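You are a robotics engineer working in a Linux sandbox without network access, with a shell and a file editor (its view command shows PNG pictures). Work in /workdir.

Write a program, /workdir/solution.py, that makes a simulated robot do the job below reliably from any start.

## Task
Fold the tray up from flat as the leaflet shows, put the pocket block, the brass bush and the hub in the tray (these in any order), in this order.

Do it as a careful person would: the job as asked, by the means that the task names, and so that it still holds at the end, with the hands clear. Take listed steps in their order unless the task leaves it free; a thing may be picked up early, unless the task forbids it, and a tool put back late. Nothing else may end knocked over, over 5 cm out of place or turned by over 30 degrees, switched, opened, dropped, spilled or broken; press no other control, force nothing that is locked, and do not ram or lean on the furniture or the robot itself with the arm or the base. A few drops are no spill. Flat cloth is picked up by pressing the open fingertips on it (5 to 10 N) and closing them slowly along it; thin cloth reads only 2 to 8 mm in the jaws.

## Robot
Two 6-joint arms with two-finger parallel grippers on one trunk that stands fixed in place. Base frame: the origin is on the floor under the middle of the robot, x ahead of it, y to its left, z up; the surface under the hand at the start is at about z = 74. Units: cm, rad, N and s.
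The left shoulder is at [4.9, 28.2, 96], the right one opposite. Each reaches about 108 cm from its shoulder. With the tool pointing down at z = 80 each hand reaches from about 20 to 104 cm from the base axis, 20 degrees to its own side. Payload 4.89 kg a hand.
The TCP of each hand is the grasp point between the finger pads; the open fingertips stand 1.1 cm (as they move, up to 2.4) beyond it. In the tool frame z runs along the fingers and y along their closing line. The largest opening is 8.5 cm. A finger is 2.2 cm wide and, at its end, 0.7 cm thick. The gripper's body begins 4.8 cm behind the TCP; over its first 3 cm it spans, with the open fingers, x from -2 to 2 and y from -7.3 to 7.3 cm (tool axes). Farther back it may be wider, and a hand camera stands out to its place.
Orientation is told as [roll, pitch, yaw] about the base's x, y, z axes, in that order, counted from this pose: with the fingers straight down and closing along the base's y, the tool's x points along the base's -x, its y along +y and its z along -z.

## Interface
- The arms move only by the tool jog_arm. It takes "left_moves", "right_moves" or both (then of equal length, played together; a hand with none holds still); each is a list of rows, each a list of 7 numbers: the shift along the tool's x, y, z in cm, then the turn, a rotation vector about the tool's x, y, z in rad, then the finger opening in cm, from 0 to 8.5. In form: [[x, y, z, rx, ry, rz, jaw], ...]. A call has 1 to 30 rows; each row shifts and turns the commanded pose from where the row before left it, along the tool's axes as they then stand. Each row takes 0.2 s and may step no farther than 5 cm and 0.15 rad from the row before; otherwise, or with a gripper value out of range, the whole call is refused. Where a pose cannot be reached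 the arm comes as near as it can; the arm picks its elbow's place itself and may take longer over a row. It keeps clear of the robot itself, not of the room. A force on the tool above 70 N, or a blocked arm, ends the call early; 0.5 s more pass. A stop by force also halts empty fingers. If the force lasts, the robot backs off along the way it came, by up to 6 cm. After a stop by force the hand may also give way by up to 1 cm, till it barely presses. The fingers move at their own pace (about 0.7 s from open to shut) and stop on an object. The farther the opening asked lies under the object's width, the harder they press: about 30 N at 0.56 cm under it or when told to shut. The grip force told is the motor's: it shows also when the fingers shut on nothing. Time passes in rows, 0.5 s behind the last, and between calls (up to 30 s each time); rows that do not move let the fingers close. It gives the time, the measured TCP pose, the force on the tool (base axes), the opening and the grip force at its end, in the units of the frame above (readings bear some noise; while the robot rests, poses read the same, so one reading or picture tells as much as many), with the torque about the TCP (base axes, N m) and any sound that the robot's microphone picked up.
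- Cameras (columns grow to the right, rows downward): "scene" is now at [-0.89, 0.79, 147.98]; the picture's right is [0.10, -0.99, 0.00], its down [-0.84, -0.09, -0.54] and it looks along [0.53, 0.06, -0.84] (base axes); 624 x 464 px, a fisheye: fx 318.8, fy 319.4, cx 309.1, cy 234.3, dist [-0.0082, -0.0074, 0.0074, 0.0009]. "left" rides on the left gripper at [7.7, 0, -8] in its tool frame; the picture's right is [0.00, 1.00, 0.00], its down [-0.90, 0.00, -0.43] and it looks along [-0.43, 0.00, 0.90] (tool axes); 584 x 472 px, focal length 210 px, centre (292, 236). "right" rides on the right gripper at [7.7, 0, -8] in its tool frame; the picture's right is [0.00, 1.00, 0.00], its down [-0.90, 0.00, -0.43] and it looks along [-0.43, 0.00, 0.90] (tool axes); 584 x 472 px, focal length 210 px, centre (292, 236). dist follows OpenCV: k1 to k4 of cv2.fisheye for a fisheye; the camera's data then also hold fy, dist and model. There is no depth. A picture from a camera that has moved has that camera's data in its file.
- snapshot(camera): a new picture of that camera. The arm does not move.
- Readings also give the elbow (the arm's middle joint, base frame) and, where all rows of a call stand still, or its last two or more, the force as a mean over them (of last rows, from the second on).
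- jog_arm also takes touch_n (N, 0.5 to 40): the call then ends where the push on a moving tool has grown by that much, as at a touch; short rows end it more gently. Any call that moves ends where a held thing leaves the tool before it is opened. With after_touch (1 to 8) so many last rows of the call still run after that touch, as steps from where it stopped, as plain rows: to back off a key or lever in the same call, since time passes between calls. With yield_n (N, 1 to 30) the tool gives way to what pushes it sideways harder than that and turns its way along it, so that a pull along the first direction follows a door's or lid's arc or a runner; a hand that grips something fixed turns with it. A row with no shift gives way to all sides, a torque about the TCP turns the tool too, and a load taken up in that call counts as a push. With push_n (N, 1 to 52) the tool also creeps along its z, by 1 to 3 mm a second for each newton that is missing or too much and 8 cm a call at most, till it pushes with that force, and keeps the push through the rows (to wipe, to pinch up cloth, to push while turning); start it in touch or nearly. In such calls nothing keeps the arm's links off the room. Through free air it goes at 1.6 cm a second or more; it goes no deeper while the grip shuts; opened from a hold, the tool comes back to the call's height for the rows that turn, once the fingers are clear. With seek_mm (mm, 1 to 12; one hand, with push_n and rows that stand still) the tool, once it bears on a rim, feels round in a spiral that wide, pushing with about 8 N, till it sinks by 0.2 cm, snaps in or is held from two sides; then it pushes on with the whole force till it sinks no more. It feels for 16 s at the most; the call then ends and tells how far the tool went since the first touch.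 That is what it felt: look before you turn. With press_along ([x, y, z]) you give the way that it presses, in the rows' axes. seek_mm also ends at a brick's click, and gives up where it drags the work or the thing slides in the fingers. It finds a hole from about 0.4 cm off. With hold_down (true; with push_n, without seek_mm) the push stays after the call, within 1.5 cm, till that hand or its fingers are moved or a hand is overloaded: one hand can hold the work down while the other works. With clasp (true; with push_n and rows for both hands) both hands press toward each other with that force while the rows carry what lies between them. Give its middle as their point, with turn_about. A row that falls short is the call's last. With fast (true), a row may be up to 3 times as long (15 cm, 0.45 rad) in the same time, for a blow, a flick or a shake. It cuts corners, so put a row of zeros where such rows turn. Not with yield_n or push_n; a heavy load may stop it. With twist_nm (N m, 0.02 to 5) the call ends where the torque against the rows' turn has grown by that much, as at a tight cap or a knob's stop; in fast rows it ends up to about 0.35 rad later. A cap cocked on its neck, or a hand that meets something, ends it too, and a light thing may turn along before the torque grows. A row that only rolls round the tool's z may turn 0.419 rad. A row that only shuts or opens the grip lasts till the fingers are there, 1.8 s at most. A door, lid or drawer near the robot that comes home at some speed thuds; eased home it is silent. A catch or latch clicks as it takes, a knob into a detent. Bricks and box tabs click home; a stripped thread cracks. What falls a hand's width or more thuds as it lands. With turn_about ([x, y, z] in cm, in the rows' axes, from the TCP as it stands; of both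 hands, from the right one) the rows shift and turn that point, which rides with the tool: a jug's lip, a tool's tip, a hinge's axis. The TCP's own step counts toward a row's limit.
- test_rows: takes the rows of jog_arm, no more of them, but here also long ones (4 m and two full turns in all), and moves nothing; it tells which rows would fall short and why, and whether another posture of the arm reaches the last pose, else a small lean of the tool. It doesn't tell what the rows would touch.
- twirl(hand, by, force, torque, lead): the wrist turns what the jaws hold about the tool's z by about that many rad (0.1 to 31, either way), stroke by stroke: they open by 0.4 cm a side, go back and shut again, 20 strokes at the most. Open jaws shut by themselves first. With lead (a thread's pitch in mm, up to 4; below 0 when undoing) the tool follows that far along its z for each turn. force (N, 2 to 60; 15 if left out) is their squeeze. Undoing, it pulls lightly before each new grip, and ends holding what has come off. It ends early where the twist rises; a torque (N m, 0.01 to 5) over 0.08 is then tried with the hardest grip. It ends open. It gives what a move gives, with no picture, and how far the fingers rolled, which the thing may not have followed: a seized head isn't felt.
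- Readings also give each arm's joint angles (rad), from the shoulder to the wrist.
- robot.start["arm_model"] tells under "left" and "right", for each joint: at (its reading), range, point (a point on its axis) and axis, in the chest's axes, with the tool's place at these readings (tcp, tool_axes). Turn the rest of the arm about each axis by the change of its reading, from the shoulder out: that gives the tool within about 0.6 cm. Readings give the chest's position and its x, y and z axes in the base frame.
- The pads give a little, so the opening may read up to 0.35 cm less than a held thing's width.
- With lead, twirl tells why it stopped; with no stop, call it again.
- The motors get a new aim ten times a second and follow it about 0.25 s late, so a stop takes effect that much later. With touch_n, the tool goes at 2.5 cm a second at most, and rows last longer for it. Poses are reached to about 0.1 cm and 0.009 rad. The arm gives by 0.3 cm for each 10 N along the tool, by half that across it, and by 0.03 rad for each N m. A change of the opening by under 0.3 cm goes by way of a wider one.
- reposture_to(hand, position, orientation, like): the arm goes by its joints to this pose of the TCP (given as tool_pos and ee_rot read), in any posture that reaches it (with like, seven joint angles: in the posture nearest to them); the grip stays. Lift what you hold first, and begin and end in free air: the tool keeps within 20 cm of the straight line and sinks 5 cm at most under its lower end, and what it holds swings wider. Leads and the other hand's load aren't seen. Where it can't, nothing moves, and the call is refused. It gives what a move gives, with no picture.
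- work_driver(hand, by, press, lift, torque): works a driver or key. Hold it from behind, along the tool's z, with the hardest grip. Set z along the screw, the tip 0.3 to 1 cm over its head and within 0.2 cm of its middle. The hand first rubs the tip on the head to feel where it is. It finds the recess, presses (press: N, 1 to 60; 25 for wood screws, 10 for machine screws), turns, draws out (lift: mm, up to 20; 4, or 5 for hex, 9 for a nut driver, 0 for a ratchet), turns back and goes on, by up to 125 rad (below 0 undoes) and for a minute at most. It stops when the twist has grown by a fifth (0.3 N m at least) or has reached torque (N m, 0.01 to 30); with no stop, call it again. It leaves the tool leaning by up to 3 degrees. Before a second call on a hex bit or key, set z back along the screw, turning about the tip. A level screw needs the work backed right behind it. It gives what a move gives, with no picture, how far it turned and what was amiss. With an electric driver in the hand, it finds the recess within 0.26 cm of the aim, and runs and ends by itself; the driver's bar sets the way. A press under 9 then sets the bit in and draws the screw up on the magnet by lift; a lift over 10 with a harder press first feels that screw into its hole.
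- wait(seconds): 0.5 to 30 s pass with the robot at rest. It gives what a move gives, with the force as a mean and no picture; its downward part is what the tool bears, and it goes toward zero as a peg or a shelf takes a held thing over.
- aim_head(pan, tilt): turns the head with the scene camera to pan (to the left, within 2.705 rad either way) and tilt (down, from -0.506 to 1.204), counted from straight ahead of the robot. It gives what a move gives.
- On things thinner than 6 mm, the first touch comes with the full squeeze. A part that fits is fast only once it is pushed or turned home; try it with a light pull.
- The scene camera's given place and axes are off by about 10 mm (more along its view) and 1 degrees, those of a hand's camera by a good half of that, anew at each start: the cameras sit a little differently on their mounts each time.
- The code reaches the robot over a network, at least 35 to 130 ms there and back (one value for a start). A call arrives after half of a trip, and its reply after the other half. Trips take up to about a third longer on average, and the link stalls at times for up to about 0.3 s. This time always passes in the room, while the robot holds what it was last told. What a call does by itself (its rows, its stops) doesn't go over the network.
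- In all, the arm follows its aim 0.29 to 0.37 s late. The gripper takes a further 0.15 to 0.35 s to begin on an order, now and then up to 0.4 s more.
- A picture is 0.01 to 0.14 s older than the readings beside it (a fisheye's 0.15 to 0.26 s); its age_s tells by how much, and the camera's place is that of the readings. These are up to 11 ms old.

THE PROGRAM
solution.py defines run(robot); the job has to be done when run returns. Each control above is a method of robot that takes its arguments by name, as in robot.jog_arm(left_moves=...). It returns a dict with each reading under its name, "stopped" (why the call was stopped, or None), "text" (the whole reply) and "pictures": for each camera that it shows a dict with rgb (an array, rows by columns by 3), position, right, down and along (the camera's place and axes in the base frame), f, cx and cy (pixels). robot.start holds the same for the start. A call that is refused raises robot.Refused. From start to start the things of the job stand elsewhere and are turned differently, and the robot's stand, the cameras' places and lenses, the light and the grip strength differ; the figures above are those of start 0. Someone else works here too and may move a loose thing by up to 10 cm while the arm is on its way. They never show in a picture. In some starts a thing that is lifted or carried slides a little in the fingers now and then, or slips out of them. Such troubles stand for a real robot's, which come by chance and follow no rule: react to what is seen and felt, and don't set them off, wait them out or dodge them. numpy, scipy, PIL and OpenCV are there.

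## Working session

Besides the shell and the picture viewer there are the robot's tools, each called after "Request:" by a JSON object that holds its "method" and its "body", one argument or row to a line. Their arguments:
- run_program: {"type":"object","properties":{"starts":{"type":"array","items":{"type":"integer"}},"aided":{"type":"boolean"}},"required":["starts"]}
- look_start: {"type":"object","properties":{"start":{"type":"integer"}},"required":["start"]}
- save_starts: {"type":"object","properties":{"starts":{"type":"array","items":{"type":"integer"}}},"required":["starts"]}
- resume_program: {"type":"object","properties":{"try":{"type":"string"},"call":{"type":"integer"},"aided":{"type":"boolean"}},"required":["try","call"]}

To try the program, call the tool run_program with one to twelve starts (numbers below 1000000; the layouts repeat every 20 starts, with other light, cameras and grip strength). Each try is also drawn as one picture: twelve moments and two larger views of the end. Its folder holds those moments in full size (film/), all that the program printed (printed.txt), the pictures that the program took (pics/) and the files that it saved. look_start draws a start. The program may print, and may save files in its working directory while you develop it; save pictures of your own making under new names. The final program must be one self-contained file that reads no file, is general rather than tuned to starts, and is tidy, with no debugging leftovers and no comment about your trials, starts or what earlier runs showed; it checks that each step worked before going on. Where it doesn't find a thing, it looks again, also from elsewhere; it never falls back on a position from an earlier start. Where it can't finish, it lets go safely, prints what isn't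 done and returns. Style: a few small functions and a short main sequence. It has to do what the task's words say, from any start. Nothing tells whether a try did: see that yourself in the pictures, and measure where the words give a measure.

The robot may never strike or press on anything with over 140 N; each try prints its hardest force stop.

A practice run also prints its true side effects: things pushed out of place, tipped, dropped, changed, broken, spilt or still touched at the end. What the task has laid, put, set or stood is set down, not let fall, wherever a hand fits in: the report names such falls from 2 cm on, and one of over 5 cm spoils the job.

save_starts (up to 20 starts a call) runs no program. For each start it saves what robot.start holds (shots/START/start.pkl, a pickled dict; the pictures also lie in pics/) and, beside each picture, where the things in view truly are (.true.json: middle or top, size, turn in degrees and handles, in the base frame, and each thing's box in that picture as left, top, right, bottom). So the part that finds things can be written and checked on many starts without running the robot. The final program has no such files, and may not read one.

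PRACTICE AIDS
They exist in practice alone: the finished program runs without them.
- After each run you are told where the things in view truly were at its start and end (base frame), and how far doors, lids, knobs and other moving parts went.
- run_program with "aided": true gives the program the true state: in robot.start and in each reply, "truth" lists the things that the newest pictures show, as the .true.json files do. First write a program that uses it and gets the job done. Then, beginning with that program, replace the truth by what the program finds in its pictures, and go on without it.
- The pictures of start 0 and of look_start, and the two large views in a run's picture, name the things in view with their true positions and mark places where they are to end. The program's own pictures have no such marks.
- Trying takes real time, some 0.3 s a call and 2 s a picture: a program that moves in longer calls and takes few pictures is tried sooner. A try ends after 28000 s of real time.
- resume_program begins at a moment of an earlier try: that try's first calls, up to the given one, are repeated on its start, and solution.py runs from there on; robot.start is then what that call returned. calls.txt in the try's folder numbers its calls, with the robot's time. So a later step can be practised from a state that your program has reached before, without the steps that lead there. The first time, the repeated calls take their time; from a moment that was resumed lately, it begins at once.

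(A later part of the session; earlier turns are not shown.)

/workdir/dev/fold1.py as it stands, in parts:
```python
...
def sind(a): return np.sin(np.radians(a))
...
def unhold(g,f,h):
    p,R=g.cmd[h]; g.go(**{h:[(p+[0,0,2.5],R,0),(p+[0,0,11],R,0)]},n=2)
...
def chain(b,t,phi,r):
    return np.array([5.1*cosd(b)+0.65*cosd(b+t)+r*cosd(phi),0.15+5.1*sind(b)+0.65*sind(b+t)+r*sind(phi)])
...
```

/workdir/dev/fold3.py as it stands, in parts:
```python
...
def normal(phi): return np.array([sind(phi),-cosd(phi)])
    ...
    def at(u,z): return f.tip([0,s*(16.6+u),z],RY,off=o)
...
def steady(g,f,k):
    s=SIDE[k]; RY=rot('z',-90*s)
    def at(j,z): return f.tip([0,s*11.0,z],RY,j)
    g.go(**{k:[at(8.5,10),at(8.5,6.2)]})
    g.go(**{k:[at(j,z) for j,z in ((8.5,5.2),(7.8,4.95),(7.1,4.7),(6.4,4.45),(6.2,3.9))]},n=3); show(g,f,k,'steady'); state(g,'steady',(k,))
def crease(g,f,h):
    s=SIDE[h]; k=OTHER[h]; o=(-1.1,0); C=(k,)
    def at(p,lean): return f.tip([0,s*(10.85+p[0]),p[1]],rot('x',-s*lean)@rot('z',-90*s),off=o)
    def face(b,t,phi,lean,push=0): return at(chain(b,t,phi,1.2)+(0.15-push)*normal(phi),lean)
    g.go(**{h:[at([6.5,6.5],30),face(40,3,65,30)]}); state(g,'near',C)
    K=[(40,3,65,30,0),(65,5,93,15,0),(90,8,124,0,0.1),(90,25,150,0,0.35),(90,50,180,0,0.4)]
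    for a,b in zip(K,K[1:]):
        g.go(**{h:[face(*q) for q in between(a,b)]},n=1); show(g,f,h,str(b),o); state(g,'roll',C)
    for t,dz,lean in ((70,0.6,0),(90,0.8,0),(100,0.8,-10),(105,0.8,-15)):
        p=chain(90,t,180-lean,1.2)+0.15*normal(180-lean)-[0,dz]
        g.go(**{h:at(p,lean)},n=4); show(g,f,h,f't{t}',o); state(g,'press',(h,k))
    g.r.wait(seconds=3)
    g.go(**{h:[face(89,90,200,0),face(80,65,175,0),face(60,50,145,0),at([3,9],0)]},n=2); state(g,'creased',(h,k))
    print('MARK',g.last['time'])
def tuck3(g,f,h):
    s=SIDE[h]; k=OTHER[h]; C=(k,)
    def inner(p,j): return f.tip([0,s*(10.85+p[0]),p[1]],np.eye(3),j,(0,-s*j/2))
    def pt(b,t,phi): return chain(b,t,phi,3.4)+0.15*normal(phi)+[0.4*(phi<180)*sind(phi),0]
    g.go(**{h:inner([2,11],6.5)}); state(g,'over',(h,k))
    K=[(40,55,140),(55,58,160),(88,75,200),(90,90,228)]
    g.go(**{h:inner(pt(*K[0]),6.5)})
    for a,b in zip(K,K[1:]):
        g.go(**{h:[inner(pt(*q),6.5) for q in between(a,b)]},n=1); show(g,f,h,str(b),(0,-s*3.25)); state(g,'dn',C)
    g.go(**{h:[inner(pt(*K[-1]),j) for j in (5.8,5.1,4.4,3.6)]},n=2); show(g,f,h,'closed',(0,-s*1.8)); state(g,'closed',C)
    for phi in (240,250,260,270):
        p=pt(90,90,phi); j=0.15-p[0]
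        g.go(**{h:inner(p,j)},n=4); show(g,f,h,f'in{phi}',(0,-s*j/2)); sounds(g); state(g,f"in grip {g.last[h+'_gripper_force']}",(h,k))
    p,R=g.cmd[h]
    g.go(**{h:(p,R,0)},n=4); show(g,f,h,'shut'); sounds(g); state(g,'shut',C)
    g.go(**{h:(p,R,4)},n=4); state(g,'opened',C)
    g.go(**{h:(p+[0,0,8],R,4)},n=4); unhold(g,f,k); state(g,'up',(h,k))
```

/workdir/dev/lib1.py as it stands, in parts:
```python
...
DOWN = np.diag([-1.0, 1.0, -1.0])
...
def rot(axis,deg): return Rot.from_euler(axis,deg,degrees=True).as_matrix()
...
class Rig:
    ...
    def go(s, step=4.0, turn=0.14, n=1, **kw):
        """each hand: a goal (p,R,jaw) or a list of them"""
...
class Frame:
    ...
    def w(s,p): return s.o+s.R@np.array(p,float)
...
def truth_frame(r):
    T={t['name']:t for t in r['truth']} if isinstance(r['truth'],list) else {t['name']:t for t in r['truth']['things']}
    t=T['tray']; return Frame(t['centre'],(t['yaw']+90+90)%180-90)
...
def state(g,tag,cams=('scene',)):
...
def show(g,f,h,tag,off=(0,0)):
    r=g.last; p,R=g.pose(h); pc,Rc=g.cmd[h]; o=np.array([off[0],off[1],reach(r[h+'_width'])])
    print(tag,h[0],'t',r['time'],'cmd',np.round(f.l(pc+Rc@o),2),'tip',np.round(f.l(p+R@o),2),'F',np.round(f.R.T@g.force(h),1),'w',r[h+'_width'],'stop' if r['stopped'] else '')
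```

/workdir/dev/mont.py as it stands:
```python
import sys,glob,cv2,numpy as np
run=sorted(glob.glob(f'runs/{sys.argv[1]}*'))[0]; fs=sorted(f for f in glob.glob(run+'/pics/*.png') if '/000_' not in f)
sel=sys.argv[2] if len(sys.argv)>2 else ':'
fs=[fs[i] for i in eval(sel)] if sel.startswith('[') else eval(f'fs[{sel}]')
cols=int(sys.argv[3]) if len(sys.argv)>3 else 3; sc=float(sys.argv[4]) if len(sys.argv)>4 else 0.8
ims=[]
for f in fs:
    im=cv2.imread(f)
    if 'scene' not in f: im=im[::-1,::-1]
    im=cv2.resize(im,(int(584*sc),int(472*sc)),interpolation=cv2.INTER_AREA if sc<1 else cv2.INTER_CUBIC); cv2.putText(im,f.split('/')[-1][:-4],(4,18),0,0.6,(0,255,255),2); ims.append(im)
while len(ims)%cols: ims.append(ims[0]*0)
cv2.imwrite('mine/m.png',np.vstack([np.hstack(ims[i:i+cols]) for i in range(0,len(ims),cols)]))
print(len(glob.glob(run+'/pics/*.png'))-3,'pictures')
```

Request:
{"method": "resume_program", "body": {
  "try": "013_start0",
  "call": 72,
  "aided": true
}}

```text
start 0: the program ran to its end; ended at 261 s after 48 calls; force stops 0; side effects: despatch right front ear is still touched; despatch right back ear is still touched; picture: runs/019_start0/film.png
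truly, at the start (base frame, cm): tray middle [62.6, 6.7, 74.1], turned -107.0 degrees; pocket block middle [63.9, 34.2, 75.1], turned -90.0 degrees; tray inside top [63.0, 6.6, 74.3], turned -107.0 degrees; brass bush middle [76.1, -9.9, 75.6], turned 118.0 degrees; hub middle [62.8, -21.3, 75.3], turned 105.0 degrees; tray left front ear middle [58.3, 21.9, 74.1], turned to 0.0 degrees (shut 90.0, open 0.0); tray left wall top middle [67.4, 22.3, 74.1], turned to 0.0 degrees (shut 90.0, open 0.0); tray left inner wall middle [68.2, 25.0, 74.1], turned to 0.0 degrees (shut 90.0, open 0.0); tray left outer wall middle [66.5, 19.5, 74.1], turned to 0.0 degrees (shut 90.0, open 0.0); tray right inner wall middle [57.0, -11.6, 74.1], turned to 0.0 degrees (shut 90.0, open 0.0); tray right back ear middle [66.9, -8.4, 74.1], turned to 0.0 degrees (shut 90.0, open 0.0); tray right wall top middle [57.8, -8.8, 74.1], turned to 0.0 degrees (shut 90.0, open 0.0); tray left back ear middle [74.7, 16.8, 74.1], turned to 0.0 degrees (shut 90.0, open 0.0); tray right outer wall middle [58.7, -6.1, 74.1], turned to 0.0 degrees (shut 90.0, open 0.0); tray front wall middle [54.3, 9.3, 74.1], turned to 0.0 degrees (shut 90.0, open 0.0); tray back wall middle [70.9, 4.2, 74.1], turned to 0.0 degrees (shut 90.0, open 0.0)
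truly, at the end (base frame, cm): tray middle [62.3, 6.4, 74.2], turned -108.0 degrees; pocket block middle [63.9, 34.2, 75.1], turned -90.0 degrees; tray inside top [62.7, 6.3, 74.3], turned -108.0 degrees; brass bush middle [76.1, -9.9, 75.6], turned 118.0 degrees; hub middle [62.8, -21.3, 75.3], turned 105.0 degrees; tray left inner wall middle [66.2, 18.7, 81.2], turned to 22.4 degrees (shut 90.0, open 0.0); tray right back ear middle [62.3, -5.0, 76.5], turned to 81.0 degrees (shut 90.0, open 0.0); tray right front ear middle [55.8, -3.1, 76.5], turned to 78.4 degrees (shut 90.0, open 0.0); tray left wall top middle [66.5, 19.8, 78.6], turned to 40.8 degrees (shut 90.0, open 0.0); tray right outer wall middle [58.3, -6.3, 74.1], turned to 0.2 degrees (shut 90.0, open 0.0); tray right wall top middle [57.4, -9.1, 74.1], turned to -0.0 degrees (shut 90.0, open 0.0); tray left outer wall middle [66.1, 18.3, 76.2], turned to 51.5 degrees (shut 90.0, open 0.0); tray left back ear middle [68.7, 15.4, 76.5], turned to 89.5 degrees (shut 90.0, open 0.0); tray left front ear middle [62.3, 17.5, 76.5], turned to 89.5 degrees (shut 90.0, open 0.0); tray right inner wall middle [56.6, -11.8, 74.2], turned to -0.0 degrees (shut 90.0, open 0.0); tray back wall middle [68.1, 4.6, 76.7], turned to 92.2 degrees (shut 90.0, open 0.0)
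truly, parts that move: tray left front ear turns from 90 (shut) to 0 (open) degrees: 0 at the start, 0 to 90 on the way, 89.5 at the end; tray left wall top turns from 90 (shut) to 0 (open) degrees: 0 at the start, 0 to 71.9 on the way, 40.8 at the end; tray left inner wall turns from 90 (shut) to 0 (open) degrees: 0 at the start, 0 to 49.9 on the way, 22.4 at the end; tray left outer wall turns from 90 (shut) to 0 (open) degrees: 0 at the start, -0.1 to 90.5 on the way, 51.5 at the end; tray right inner wall turns from 90 (shut) to 0 (open) degrees: 0 at the start, 0 to 0 on the way, -0 at the end; tray right back ear turns from 90 (shut) to 0 (open) degrees: 0 at the start, 0 to 81.1 on the way, 81 at the end; tray right wall top turns from 90 (shut) to 0 (open) degrees: 0 at the start, 0 to 0 on the way, -0 at the end; tray left back ear turns from 90 (shut) to 0 (open) degrees: 0 at the start, 0 to 90 on the way, 89.5 at the end
hold r t 205.5 cmd [-0.11 -5.9  -1.22] tip [-0.27 -6.17  0.14] F [-3.3 -4.4 31.8] w 0.0 
  edge l t 211.2 cmd [ 0.   22.31 -0.12] tip [-0.13 22.65  0.01] F [-1.5 14.3  4.8] w 0.0 
prise 14.5 14.3 4.61 [-0.7  5.3  6.1] 8.0
## prised 62.4 6.7 0 F=76.8 B=74.9 lbe=77.2 rfe=75.9 rbe=79.0 li=49.9
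## dropped 62.4 6.7 0 F=76.8 B=74.9 lfe=77.7 lbe=77.2 rfe=75.9 rbe=79.0 lt=1.7 li=21.9
stood l t 223.1 cmd [-0.    8.34  8.56] tip [-0.12  8.24  8.45] F [-0.1  0.4  1.9] w 0.0 
## stood 62.4 6.7 0 F=76.8 B=74.9 lfe=89.5 lbe=89.5 rfe=75.8 rbe=78.9 lo=89.7 lt=9.3 li=38.5
## rest 62.4 6.7 0 F=76.8 B=74.9 lfe=77.7 lbe=77.3 rfe=75.8 rbe=78.9 lo=47.3 lt=2.1 li=22.8
steady r t 236.5 cmd [ -0.   -11.     3.93] tip [ -0.15 -11.14   4.65] F [-1.3 -3.5 19.8] w 6.31 
## steady 62.3 6.4 0 B=92.2 lfe=88.3 lbe=88.3 rfe=75.9 rbe=78.5 lo=45.9 lt=1.9 li=22.3
## near 62.3 6.5 0 B=92.2 lfe=88.3 lbe=88.3 rfe=76.2 rbe=78.7 lo=45.0 lt=1.9 li=22.3
(65, 5, 93, 15, 0) l t 240.8 cmd [-0.   13.31  6.59] tip [ 0.03 13.2   6.43] F [-0.2 -0.3  0. ] w 0.0 
## roll 62.3 6.5 0 B=92.2 lfe=88.8 lbe=88.8 rfe=76.3 rbe=78.8 lo=65.0 lt=1.9 li=22.3
(90, 8, 124, 0, 0.1) l t 242.6 cmd [ 0.   10.13  6.92] tip [-0.08 10.14  6.86] F [-0.3  2.7  0.9] w 0.0 
## roll 62.3 6.5 0 B=92.2 lfe=89.6 lbe=89.6 rfe=76.6 rbe=79.2 lo=90.1 lt=5.6 li=25.3
(90, 25, 150, 0, 0.35) l t 244.4 cmd [-0.    9.44  6.27] tip [-0.07  9.47  6.39] F [0.4 4.6 6.8] w 0.0 
## roll 62.3 6.5 0 B=92.2 lfe=89.9 lbe=89.9 rfe=76.7 rbe=79.3 lo=90.5 lt=22.8 li=42.5
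(90, 50, 180, 0, 0.4) l t 246.3 cmd [0.   9.15 5.42] tip [-0.08  9.02  5.74] F [-2.2  1.3 10.5] w 0.0 
## roll 62.3 6.5 0 B=92.2 lfe=90.0 lbe=90.0 rfe=76.8 rbe=79.4 lo=90.5 lt=56.6 li=34.3
t70 l t 248.7 cmd [0.   9.04 5.02] tip [-0.05  8.98  5.63] F [-5.6  3.6 18.7] w 0.0 
## press 62.3 6.5 0 F=92.2 lfe=90.0 lbe=90.0 rfe=76.9 rbe=79.5 lo=90.4 lt=65.8 li=28.9
t90 l t 251.0 cmd [0.  9.  4.6] tip [-0.03  8.99  5.58] F [-6.9  2.6 25.9] w 0.0 
## press 62.3 6.4 0 F=92.2 lfe=89.9 lbe=89.9 rfe=77.1 rbe=79.7 lo=90.1 lt=68.2 li=28.8
t100 l t 252.7 cmd [-0.    9.    4.28] tip [-0.02  8.98  5.41] F [-7.2  6.1 29.1] w 0.0 
## press 62.3 6.4 0 B=92.0 lfe=89.6 lbe=89.6 rfe=78.0 rbe=80.7 lo=90.0 lt=69.1 li=31.8
t105 l t 254.5 cmd [-0.    9.02  4.12] tip [0.   8.98 5.32] F [-6.8  4.4 28.6] w 0.0 
## press 62.3 6.4 0 B=91.8 lfe=89.6 lbe=89.6 rfe=78.2 rbe=80.9 lo=89.9 lt=69.9 li=37.3
## creased 62.3 6.4 0 B=92.2 lfe=89.5 lbe=89.5 rfe=78.4 rbe=81.0 lo=51.5 lt=40.8 li=22.4
MARK 260.5
```

```bash
cd /workdir && ls runs/019*/pics/*.png | tr '\n' ' ' && python - <<'EOF'
import cv2,glob,numpy as np
fs=sorted(glob.glob('runs/019_start0/pics/*left.png'))
ims=[]
for f in (fs[-4],fs[-1]):
    im=cv2.imread(f)[::-1,::-1]; ims.append(cv2.resize(im[120:400,100:484],None,fx=2.2,fy=2.2,interpolation=cv2.INTER_CUBIC))
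fs=sorted(glob.glob('runs/019_start0/pics/*right.png'))
for f in (fs[-4],fs[-1]):
    im=cv2.imread(f)[::-1,::-1]; ims.append(cv2.resize(im[0:280,100:484],None,fx=2.2,fy=2.2,interpolation=cv2.INTER_CUBIC))
cv2.imwrite('mine/m.png',(255*(np.vstack([np.hstack(ims[:2]),np.hstack(ims[2:])])/255.)**0.8).astype('uint8'))
EOF
```

```text
runs/019_start0/pics/104_left.png runs/019_start0/pics/106_left.png runs/019_start0/pics/110_right.png runs/019_start0/pics/112_right.png runs/019_start0/pics/117_right.png runs/019_start0/pics/119_right.png runs/019_start0/pics/121_right.png runs/019_start0/pics/123_right.png runs/019_start0/pics/125_right.png runs/019_start0/pics/127_right.png runs/019_start0/pics/129_left.png runs/019_start0/pics/130_right.png runs/019_start0/pics/133_left.png runs/019_start0/pics/134_right.png runs/019_start0/pics/136_left.png runs/019_start0/pics/137_right.png runs/019_start0/pics/139_left.png runs/019_start0/pics/140_right.png runs/019_start0/pics/143_left.png runs/019_start0/pics/144_right.png 
```

View /workdir/mine/m.png

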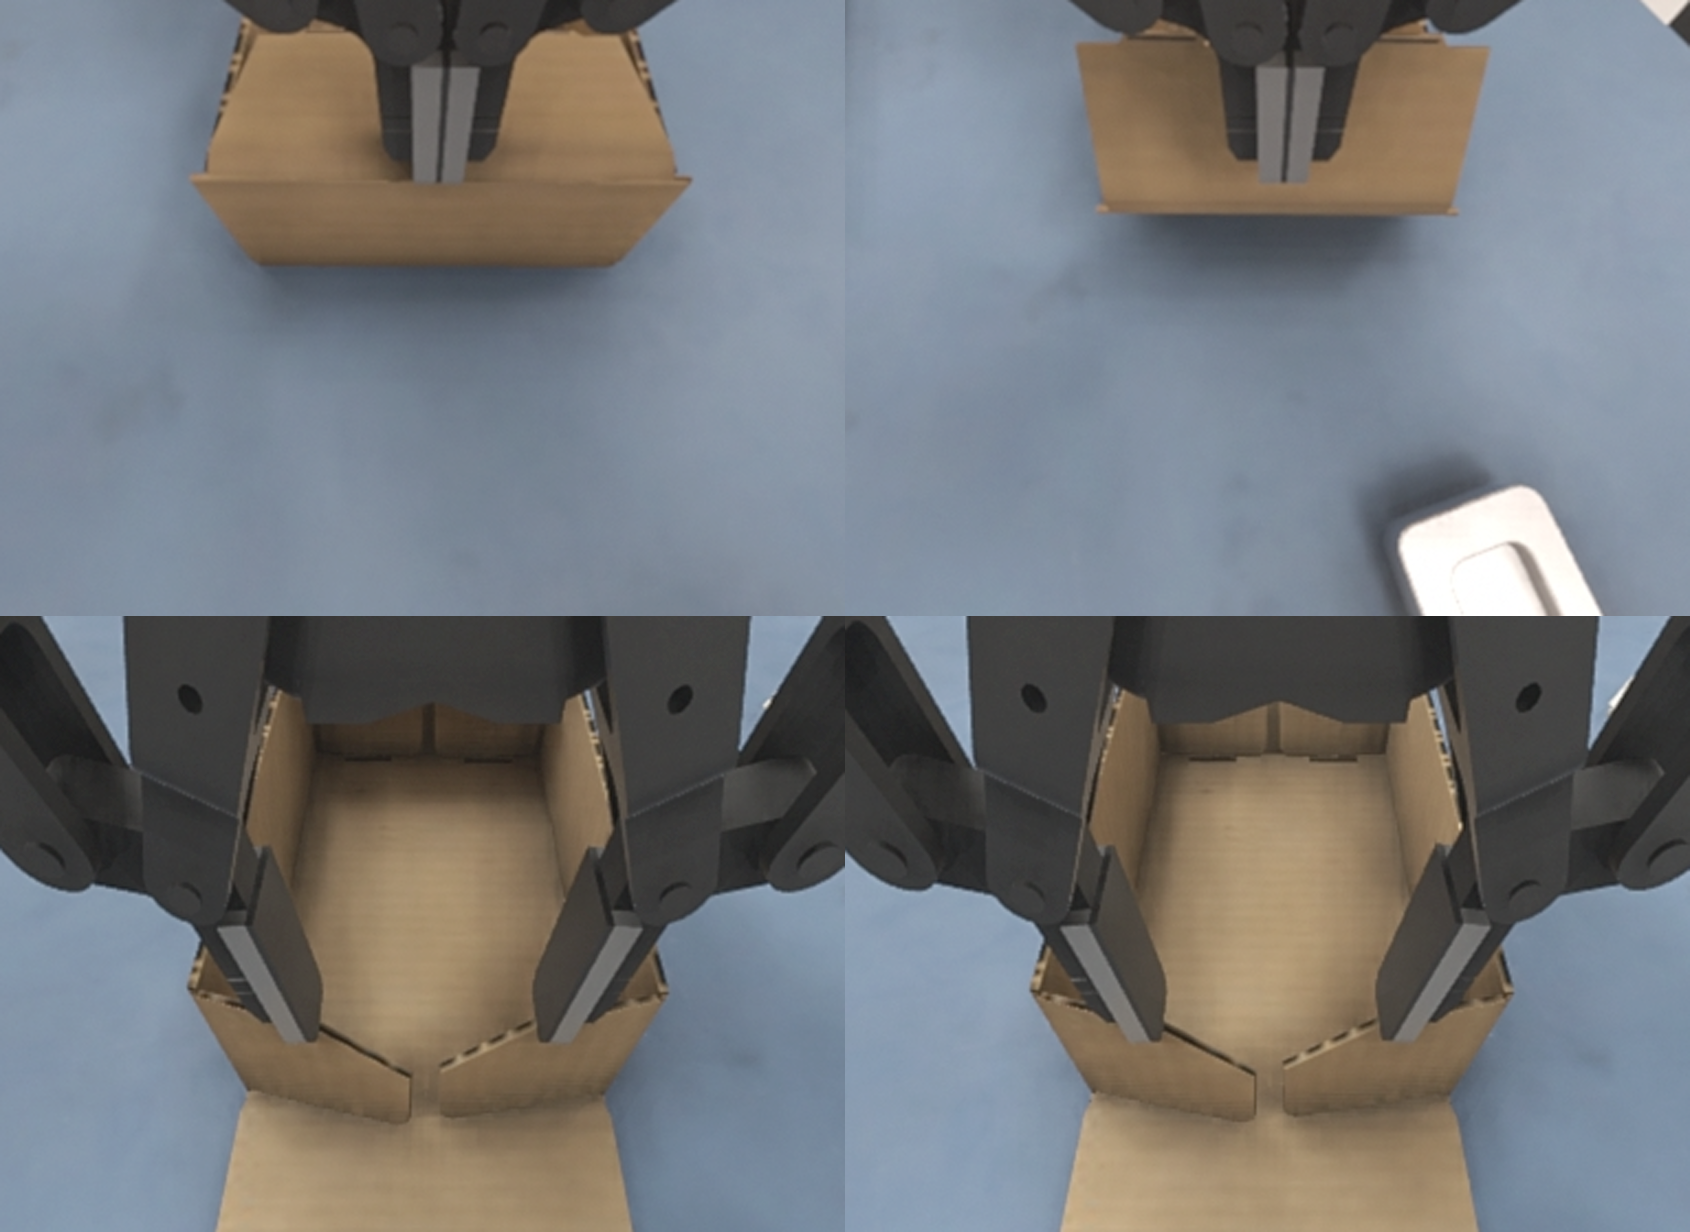

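```bash
cd /workdir && cat dev/lib1.py > solution.py && cat >> solution.py <<'EOF'
def run(robot):
    g=Rig(robot); f=truth_frame(robot.start)
    print(f.o,f.yaw)
    def look(h,c,z,yaw=0):
        R=f.R@rot('z',yaw)@rot('y',25.5)@DOWN
        g.go(**{h:(f.w([*c,z])-R@np.array([7.7,0,-8]),R,8.5)}); g.go(**{h:(*g.cmd[h],8.5)},n=3); g.r.snapshot(camera=h)
    look('left',(3,14),16); look('left',(3,14),16,-90); look('left',(3,0),28); look('left',(3,25),28)
    g.go(left=([55,35,100],DOWN,8.5))
    look('right',(3,-14),16); look('right',(3,0),28); look('right',(3,-25),28)
EOF
```

```text
(no output)
```

Request:
{"method": "run_program", "body": {
  "starts": [0],
  "aided": true
}}

```text
start 0: the program ran to its end; ended at 28 s after 22 calls; force stops 0; side effects: none; picture: runs/020_start0/film.png
truly, at the start (base frame, cm): tray middle [62.6, 6.7, 74.1], turned -107.0 degrees; pocket block middle [63.9, 34.2, 75.1], turned -90.0 degrees; tray inside top [63.0, 6.6, 74.3], turned -107.0 degrees; brass bush middle [76.1, -9.9, 75.6], turned 118.0 degrees; hub middle [62.8, -21.3, 75.3], turned 105.0 degrees; tray left front ear middle [58.3, 21.9, 74.1], turned to 0.0 degrees (shut 90.0, open 0.0); tray left wall top middle [67.4, 22.3, 74.1], turned to 0.0 degrees (shut 90.0, open 0.0); tray left inner wall middle [68.2, 25.0, 74.1], turned to 0.0 degrees (shut 90.0, open 0.0); tray left outer wall middle [66.5, 19.5, 74.1], turned to 0.0 degrees (shut 90.0, open 0.0); tray right inner wall middle [57.0, -11.6, 74.1], turned to 0.0 degrees (shut 90.0, open 0.0); tray right back ear middle [66.9, -8.4, 74.1], turned to 0.0 degrees (shut 90.0, open 0.0); tray right wall top middle [57.8, -8.8, 74.1], turned to 0.0 degrees (shut 90.0, open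 0.0); tray left back ear middle [74.7, 16.8, 74.1], turned to 0.0 degrees (shut 90.0, open 0.0); tray right outer wall middle [58.7, -6.1, 74.1], turned to 0.0 degrees (shut 90.0, open 0.0); tray front wall middle [54.3, 9.3, 74.1], turned to 0.0 degrees (shut 90.0, open 0.0); tray back wall middle [70.9, 4.2, 74.1], turned to 0.0 degrees (shut 90.0, open 0.0)
truly, at the end (base frame, cm): tray middle [62.6, 6.7, 74.1], turned -107.0 degrees; pocket block middle [63.9, 34.2, 75.1], turned -90.0 degrees; tray inside top [63.0, 6.6, 74.3], turned -107.0 degrees; brass bush middle [76.1, -9.9, 75.6], turned 118.0 degrees; hub middle [62.8, -21.3, 75.3], turned 105.0 degrees; tray right inner wall middle [57.0, -11.6, 74.1], turned to 0.0 degrees (shut 90.0, open 0.0); tray right wall top middle [57.8, -8.8, 74.1], turned to 0.0 degrees (shut 90.0, open 0.0); tray right back ear middle [66.9, -8.4, 74.1], turned to 0.0 degrees (shut 90.0, open 0.0); tray right outer wall middle [58.7, -6.1, 74.1], turned to 0.0 degrees (shut 90.0, open 0.0); tray right front ear middle [50.5, -3.4, 74.1], turned to 0.0 degrees (shut 90.0, open 0.0); tray left front ear middle [58.3, 21.9, 74.1], turned to 0.0 degrees (shut 90.0, open 0.0); tray back wall middle [70.9, 4.2, 74.1], turned to 0.0 degrees (shut 90.0, open 0.0); tray left inner wall middle [68.2, 25.0, 74.1], turned to 0.0 degrees (shut 90.0, open 0.0); tray left wall top middle [67.4, 22.3, 74.1], turned to 0.0 degrees (shut 90.0, open 0.0); tray left outer wall middle [66.5, 19.5, 74.1], turned to 0.0 degrees (shut 90.0, open 0.0); tray front wall middle [54.3, 9.3, 74.1], turned to 0.0 degrees (shut 90.0, open 0.0)
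truly, parts that move: tray left front ear turns from 90 (shut) to 0 (open) degrees: 0 at the start, 0 to 0 on the way, 0 at the end; tray left wall top turns from 90 (shut) to 0 (open) degrees: 0 at the start, 0 to 0 on the way, 0 at the end; tray left inner wall turns from 90 (shut) to 0 (open) degrees: 0 at the start, 0 to 0 on the way, 0 at the end; tray left outer wall turns from 90 (shut) to 0 (open) degrees: 0 at the start, 0 to 0 on the way, 0 at the end; tray right inner wall turns from 90 (shut) to 0 (open) degrees: 0 at the start, 0 to 0 on the way, 0 at the end; tray right back ear turns from 90 (shut) to 0 (open) degrees: 0 at the start, 0 to 0 on the way, 0 at the end; tray right wall top turns from 90 (shut) to 0 (open) degrees: 0 at the start, 0 to 0 on the way, 0 at the end; tray left back ear turns from 90 (shut) to 0 (open) degrees: 0 at the start, 0 to 0 on the way, 0 at the end
[62.6  6.7 74. ] -17.0
```

```bash
cd /workdir && ls runs/020*/pics/; cat runs/020*/pics/003_left.json; python dev/mont.py 020 ':' 3 0.9
```

```text
000_left.json
000_left.png
000_right.json
000_right.png
000_scene.json
000_scene.png
003_left.json
003_left.png
007_left.json
007_left.png
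011_left.json
011_left.png
014_left.json
014_left.png
019_right.json
019_right.png
023_right.json
023_right.png
026_right.json
026_right.png
{"position": [69.34, 19.22, 90.08], "right": [0.2911, 0.9567, -0.0012], "down": [0.9567, -0.2911, 0.0049], "along": [0.0043, -0.0025, -1.0], "f": 210.3, "cx": 292.0, "cy": 236.0, "age_s": 0.015}7 pictures
```

View /workdir/mine/m.png

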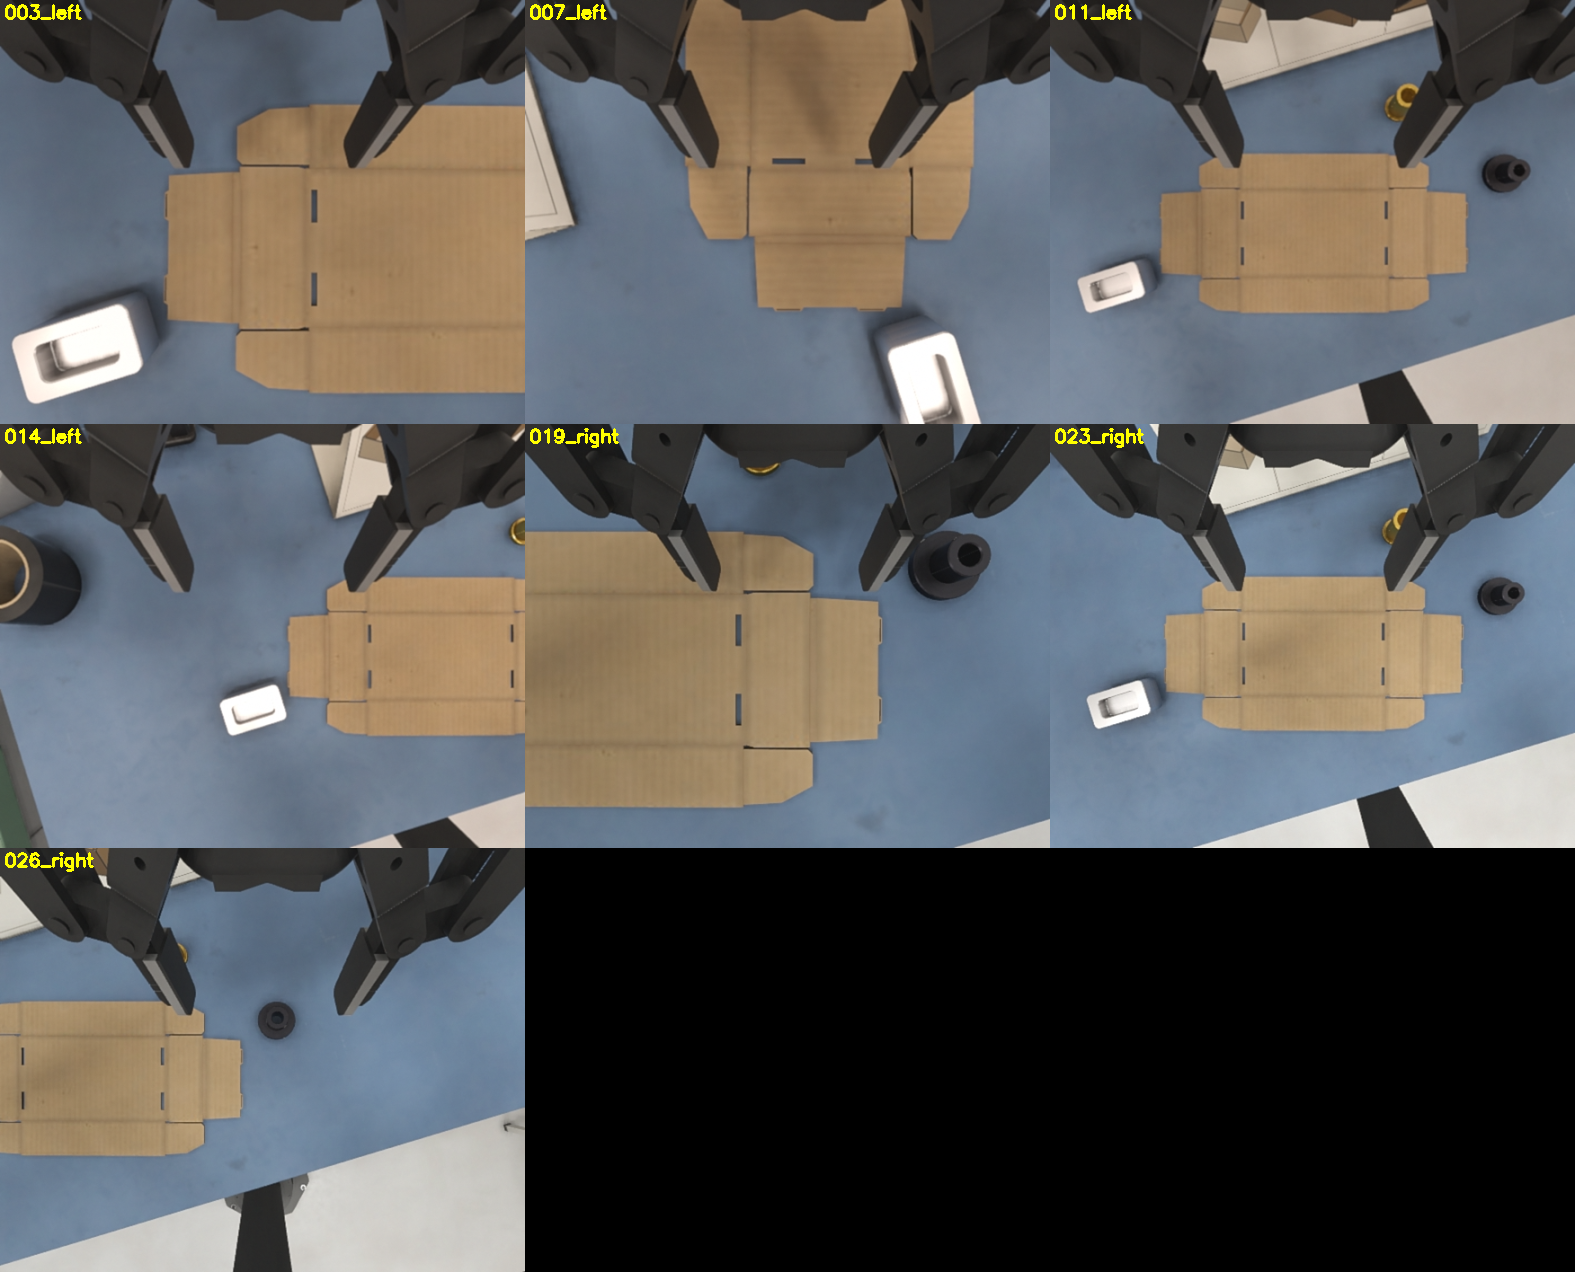

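```bash
cd /workdir && python - <<'EOF'
import cv2,json,numpy as np
from scipy.spatial.transform import Rotation as Rot
def rect(name,X,Y,ppc=60):
    c=json.load(open(f'runs/020_start0/pics/{name}.json')); im=cv2.imread(f'runs/020_start0/pics/{name}.png')
    xs=np.arange(X[0],X[1],1/ppc); ys=np.arange(Y[0],Y[1],1/ppc); gx,gy=np.meshgrid(xs,ys)
    P=np.stack([gx,gy,0*gx+0.3],-1)@Rot.from_euler('z',-17.3,degrees=True).as_matrix().T+[62.6,6.7,74]-c['position']
    z=P@c['along']; u=c['cx']+c['f']*(P@c['right'])/z; v=c['cy']+c['f']*(P@c['down'])/z
    o=cv2.remap(im,u.astype('f4'),v.astype('f4'),cv2.INTER_CUBIC)
    for x in range(int(X[0]),int(X[1])+1): cv2.line(o,(int((x-X[0])*ppc),0),(int((x-X[0])*ppc),9999),(255,255,255),1) if x%2==0 else 0; cv2.putText(o,str(x),(int((x-X[0])*ppc),14),0,0.5,(0,0,255),1)
    for y in range(int(Y[0]),int(Y[1])+1): cv2.line(o,(0,int((y-Y[0])*ppc)),(9999,int((y-Y[0])*ppc)),(255,255,255),1) if y%2==0 else 0; cv2.putText(o,str(y),(0,int((y-Y[0])*ppc)),0,0.5,(0,0,255),1)
    return o
cv2.imwrite('mine/m.png',rect('003_left',(-13,13),(8,24)))
EOF
```

```text
(no output)
```

View /workdir/mine/m.png

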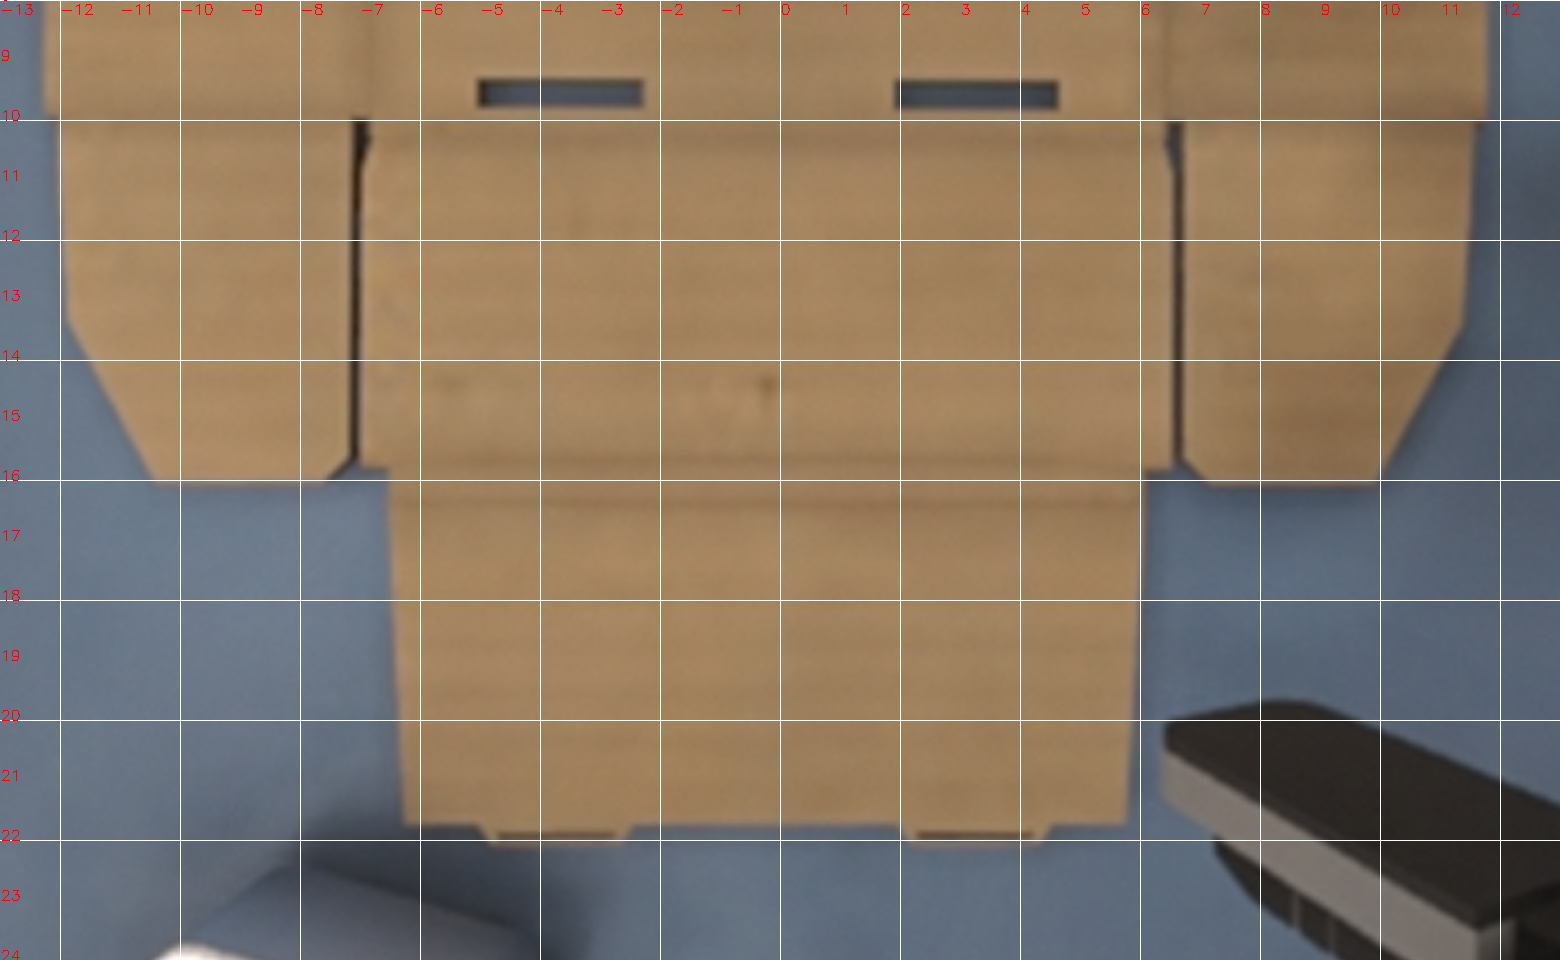

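```bash
cd /workdir && tail -n +87 runs/019*/calls.txt | head -9 | tr '\n' ';' && python - <<'EOF'
s=open('dev/fold3.py').read()
s=s.replace("""((8.5,5.2),(7.8,4.95),(7.1,4.7),(6.4,4.45),(6.2,3.9))]},n=3); show(g,f,k,'steady'); state(g,'steady',(k,))""","""((8.5,5.2),(7.8,4.95),(7.1,4.7),(6.4,4.45),(5.8,4.35))]},n=3); show(g,f,k,'steady'); state(g,'steady',(k,))
    g.go(**{k:at(6.7,4.5)},n=4); show(g,f,k,'steady'); state(g,'steady',(k,'scene'))""")
s=s.replace("for t,dz,lean in ((70,0.6,0),(90,0.8,0),(100,0.8,-10),(105,0.8,-15)):","for t,dz,lean in ((70,0.5,0),(90,0.7,0),(100,0.7,-10)):")
s=s.replace("K=[(40,55,140),(55,58,160),(88,75,200),(90,90,228)]","K=[(40,50,115),(55,55,140),(88,75,190),(90,90,228)]")
s=s.replace("chain(b,t,phi,3.4)+0.15*normal(phi)+[0.4*(phi<180)*sind(phi),0]","chain(b,t,phi,3.4)+0.15*normal(phi)+[0.4*(phi<180)*sind(phi)-0.4*(phi<180),0]")
s=s.replace("g.go(**{h:(p+[0,0,8],R,4)},n=4); unhold(g,f,k); state(g,'up',(h,k))","g.go(**{h:(p+[0,0,8],R,4)},n=4); state(g,'up',(h,k)); p,R=g.cmd[k]; g.go(**{k:(p+[0,0,8],R,g.jaw[k])},n=4); state(g,'up',(h,k))")
open('dev/fold3.py','w').write(s)
EOF
cat dev/lib1.py dev/fold1.py dev/fold3.py > solution.py && cat >> solution.py <<'EOF'
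def run(robot):
    g=Rig(robot); f=Frame([62.45,6.6],-17.3)
    steady(g,f,'right')
    crease(g,f,'left')
EOF
```

```text
87 223.1 s jog_arm;88 223.3 s snapshot;89 225.2 s jog_arm;90 225.3 s snapshot;91 227.0 s jog_arm;92 230.4 s jog_arm;93 236.5 s jog_arm;94 236.6 s snapshot;95 239.0 s jog_arm;
```

Request:
{"method": "resume_program", "body": {
  "try": "019_start0",
  "call": 91,
  "aided": true
}}

```text
start 0: the program ran to its end; ended at 258 s after 29 calls; force stops 0; side effects: despatch right front ear is still touched; despatch right back ear is still touched; picture: runs/021_start0/film.png
truly, at the start (base frame, cm): tray middle [62.6, 6.7, 74.1], turned -107.0 degrees; pocket block middle [63.9, 34.2, 75.1], turned -90.0 degrees; tray inside top [63.0, 6.6, 74.3], turned -107.0 degrees; brass bush middle [76.1, -9.9, 75.6], turned 118.0 degrees; hub middle [62.8, -21.3, 75.3], turned 105.0 degrees; tray left front ear middle [58.3, 21.9, 74.1], turned to 0.0 degrees (shut 90.0, open 0.0); tray left wall top middle [67.4, 22.3, 74.1], turned to 0.0 degrees (shut 90.0, open 0.0); tray left inner wall middle [68.2, 25.0, 74.1], turned to 0.0 degrees (shut 90.0, open 0.0); tray left outer wall middle [66.5, 19.5, 74.1], turned to 0.0 degrees (shut 90.0, open 0.0); tray right inner wall middle [57.0, -11.6, 74.1], turned to 0.0 degrees (shut 90.0, open 0.0); tray right back ear middle [66.9, -8.4, 74.1], turned to 0.0 degrees (shut 90.0, open 0.0); tray right wall top middle [57.8, -8.8, 74.1], turned to 0.0 degrees (shut 90.0, open 0.0); tray left back ear middle [74.7, 16.8, 74.1], turned to 0.0 degrees (shut 90.0, open 0.0); tray right outer wall middle [58.7, -6.1, 74.1], turned to 0.0 degrees (shut 90.0, open 0.0); tray front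 wall middle [54.3, 9.3, 74.1], turned to 0.0 degrees (shut 90.0, open 0.0); tray back wall middle [70.9, 4.2, 74.1], turned to 0.0 degrees (shut 90.0, open 0.0)
truly, at the end (base frame, cm): tray middle [62.2, 6.3, 74.1], turned -108.0 degrees; pocket block middle [63.9, 34.2, 75.1], turned -90.0 degrees; tray inside top [62.6, 6.2, 74.3], turned -108.0 degrees; brass bush middle [76.1, -9.9, 75.6], turned 118.0 degrees; hub middle [62.8, -21.3, 75.3], turned 105.0 degrees; tray right back ear middle [62.4, -5.3, 76.8], turned to 79.0 degrees (shut 90.0, open 0.0); tray left inner wall middle [66.0, 18.2, 80.7], turned to 22.9 degrees (shut 90.0, open 0.0); tray right front ear middle [55.3, -3.2, 76.8], turned to 74.9 degrees (shut 90.0, open 0.0); tray right outer wall middle [58.2, -6.5, 74.2], turned to 0.2 degrees (shut 90.0, open 0.0); tray left wall top middle [66.5, 19.7, 78.4], turned to 54.9 degrees (shut 90.0, open 0.0); tray right wall top middle [57.3, -9.2, 74.2], turned to -0.0 degrees (shut 90.0, open 0.0); tray left outer wall middle [66.0, 18.2, 76.1], turned to 49.2 degrees (shut 90.0, open 0.0); tray left back ear middle [69.0, 15.5, 76.8], turned to 83.1 degrees (shut 90.0, open 0.0); tray left front ear middle [62.0, 17.7, 76.8], turned to 83.1 degrees (shut 90.0, open 0.0); tray right inner wall middle [56.5, -11.9, 74.2], turned to -0.0 degrees (shut 90.0, open 0.0); tray back wall middle [68.3, 4.4, 76.7], turned to 85.7 degrees (shut 90.0, open 0.0)
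truly, parts that move: tray left front ear turns from 90 (shut) to 0 (open) degrees: 0 at the start, 0 to 90.1 on the way, 83.1 at the end; tray left wall top turns from 90 (shut) to 0 (open) degrees: 0 at the start, 0 to 96.4 on the way, 54.9 at the end; tray left inner wall turns from 90 (shut) to 0 (open) degrees: 0 at the start, 0 to 50.1 on the way, 22.9 at the end; tray left outer wall turns from 90 (shut) to 0 (open) degrees: 0 at the start, -0.1 to 90.5 on the way, 49.2 at the end; tray right inner wall turns from 90 (shut) to 0 (open) degrees: 0 at the start, 0 to 0 on the way, -0 at the end; tray right back ear turns from 90 (shut) to 0 (open) degrees: 0 at the start, 0 to 80 on the way, 79 at the end; tray right wall top turns from 90 (shut) to 0 (open) degrees: 0 at the start, 0 to 0 on the way, -0 at the end; tray left back ear turns from 90 (shut) to 0 (open) degrees: 0 at the start, 0 to 90.1 on the way, 83.1 at the end
steady r t 234.9 cmd [ -0.   -11.     4.27] tip [  0.   -10.93   4.71] F [-0.7  0.7  4.1] w 5.47 
## steady 62.2 6.3 0 F=91.5 B=92.2 lfe=88.0 lbe=88.3 rfe=76.3 rbe=80.0 lo=44.8 li=22.5
steady r t 237.4 cmd [ -0.  -11.    4.5] tip [  0.05 -10.95   5.05] F [1.2 0.1 6.4] w 6.7 
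## steady 62.2 6.3 0 F=84.8 B=84.6 lfe=81.3 lbe=81.0 rfe=75.7 rbe=79.5 lo=44.7 lt=1.5 li=22.5
## near 62.2 6.3 0 B=85.1 lfe=80.6 lbe=80.5 rfe=75.6 rbe=79.5 lo=41.4 lt=1.4 li=22.2
(65, 5, 93, 15, 0) l t 241.1 cmd [-0.   13.31  6.59] tip [-0.01 13.4   6.67] F [-0.3  1.2  0.8] w 0.0 
## roll 62.2 6.3 0 B=85.1 lfe=85.3 lbe=85.2 rfe=75.6 rbe=79.4 lo=62.3 lt=1.4 li=22.2
(90, 8, 124, 0, 0.1) l t 242.9 cmd [ 0.   10.13  6.92] tip [ 0.01 10.19  7.04] F [ 0.3 -0.1  1.6] w 0.0 
## roll 62.2 6.3 0 B=85.2 lfe=89.5 lbe=89.5 rfe=75.6 rbe=79.4 lo=89.4 lt=2.3 li=22.3
(90, 25, 150, 0, 0.35) l t 244.7 cmd [-0.    9.44  6.27] tip [-0.04  9.45  6.53] F [-1.9  4.2  8. ] w 0.0 
## roll 62.2 6.3 0 B=85.2 lfe=90.1 lbe=90.1 rfe=75.5 rbe=79.3 lo=90.5 lt=14.7 li=43.5
(90, 50, 180, 0, 0.4) l t 246.5 cmd [0.   9.15 5.42] tip [-0.01  9.12  5.82] F [-3.8 -0.6 10.8] w 0.0 
## roll 62.2 6.3 0 B=85.2 lfe=89.2 lbe=89.2 rfe=75.5 rbe=79.3 lo=87.8 lt=51.7 li=40.9
t70 l t 248.2 cmd [0.   9.04 5.12] tip [-0.02  9.    5.7 ] F [-2.3  0.  11.8] w 0.0 
## press 62.2 6.3 0 B=85.3 lfe=89.3 lbe=89.3 rfe=75.4 rbe=79.3 lo=88.4 lt=61.4 li=32.1
t90 l t 249.8 cmd [0.  9.  4.7] tip [-0.    8.99  5.38] F [-4.   0.3 15.1] w 0.0 
## press 62.2 6.3 0 B=85.3 lfe=89.1 lbe=89.1 rfe=75.3 rbe=79.2 lo=87.0 lt=90.5 li=23.4
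t100 l t 251.5 cmd [-0.    9.    4.38] tip [0.03 8.94 5.12] F [-6.2 -0.  15.3] w 0.0 
## press 62.2 6.3 0 B=85.4 lfe=89.6 lbe=89.2 rfe=75.2 rbe=79.1 lo=87.4 lt=95.4 li=22.6
## creased 62.2 6.3 0 B=85.7 lfe=83.1 lbe=83.1 rfe=74.9 rbe=79.0 lo=49.2 lt=54.9 li=22.9
MARK 257.5
```

```bash
cd /workdir && tail -n 2 runs/021*/calls.txt; cat dev/lib1.py dev/fold1.py dev/fold3.py > solution.py && cat >> solution.py <<'EOF'
def run(robot):
    g=Rig(robot); f=Frame([62.35,6.45],-17.5)
    tuck3(g,f,'left')
EOF
```

```text
119 257.6 s snapshot
120 257.6 s snapshot
```

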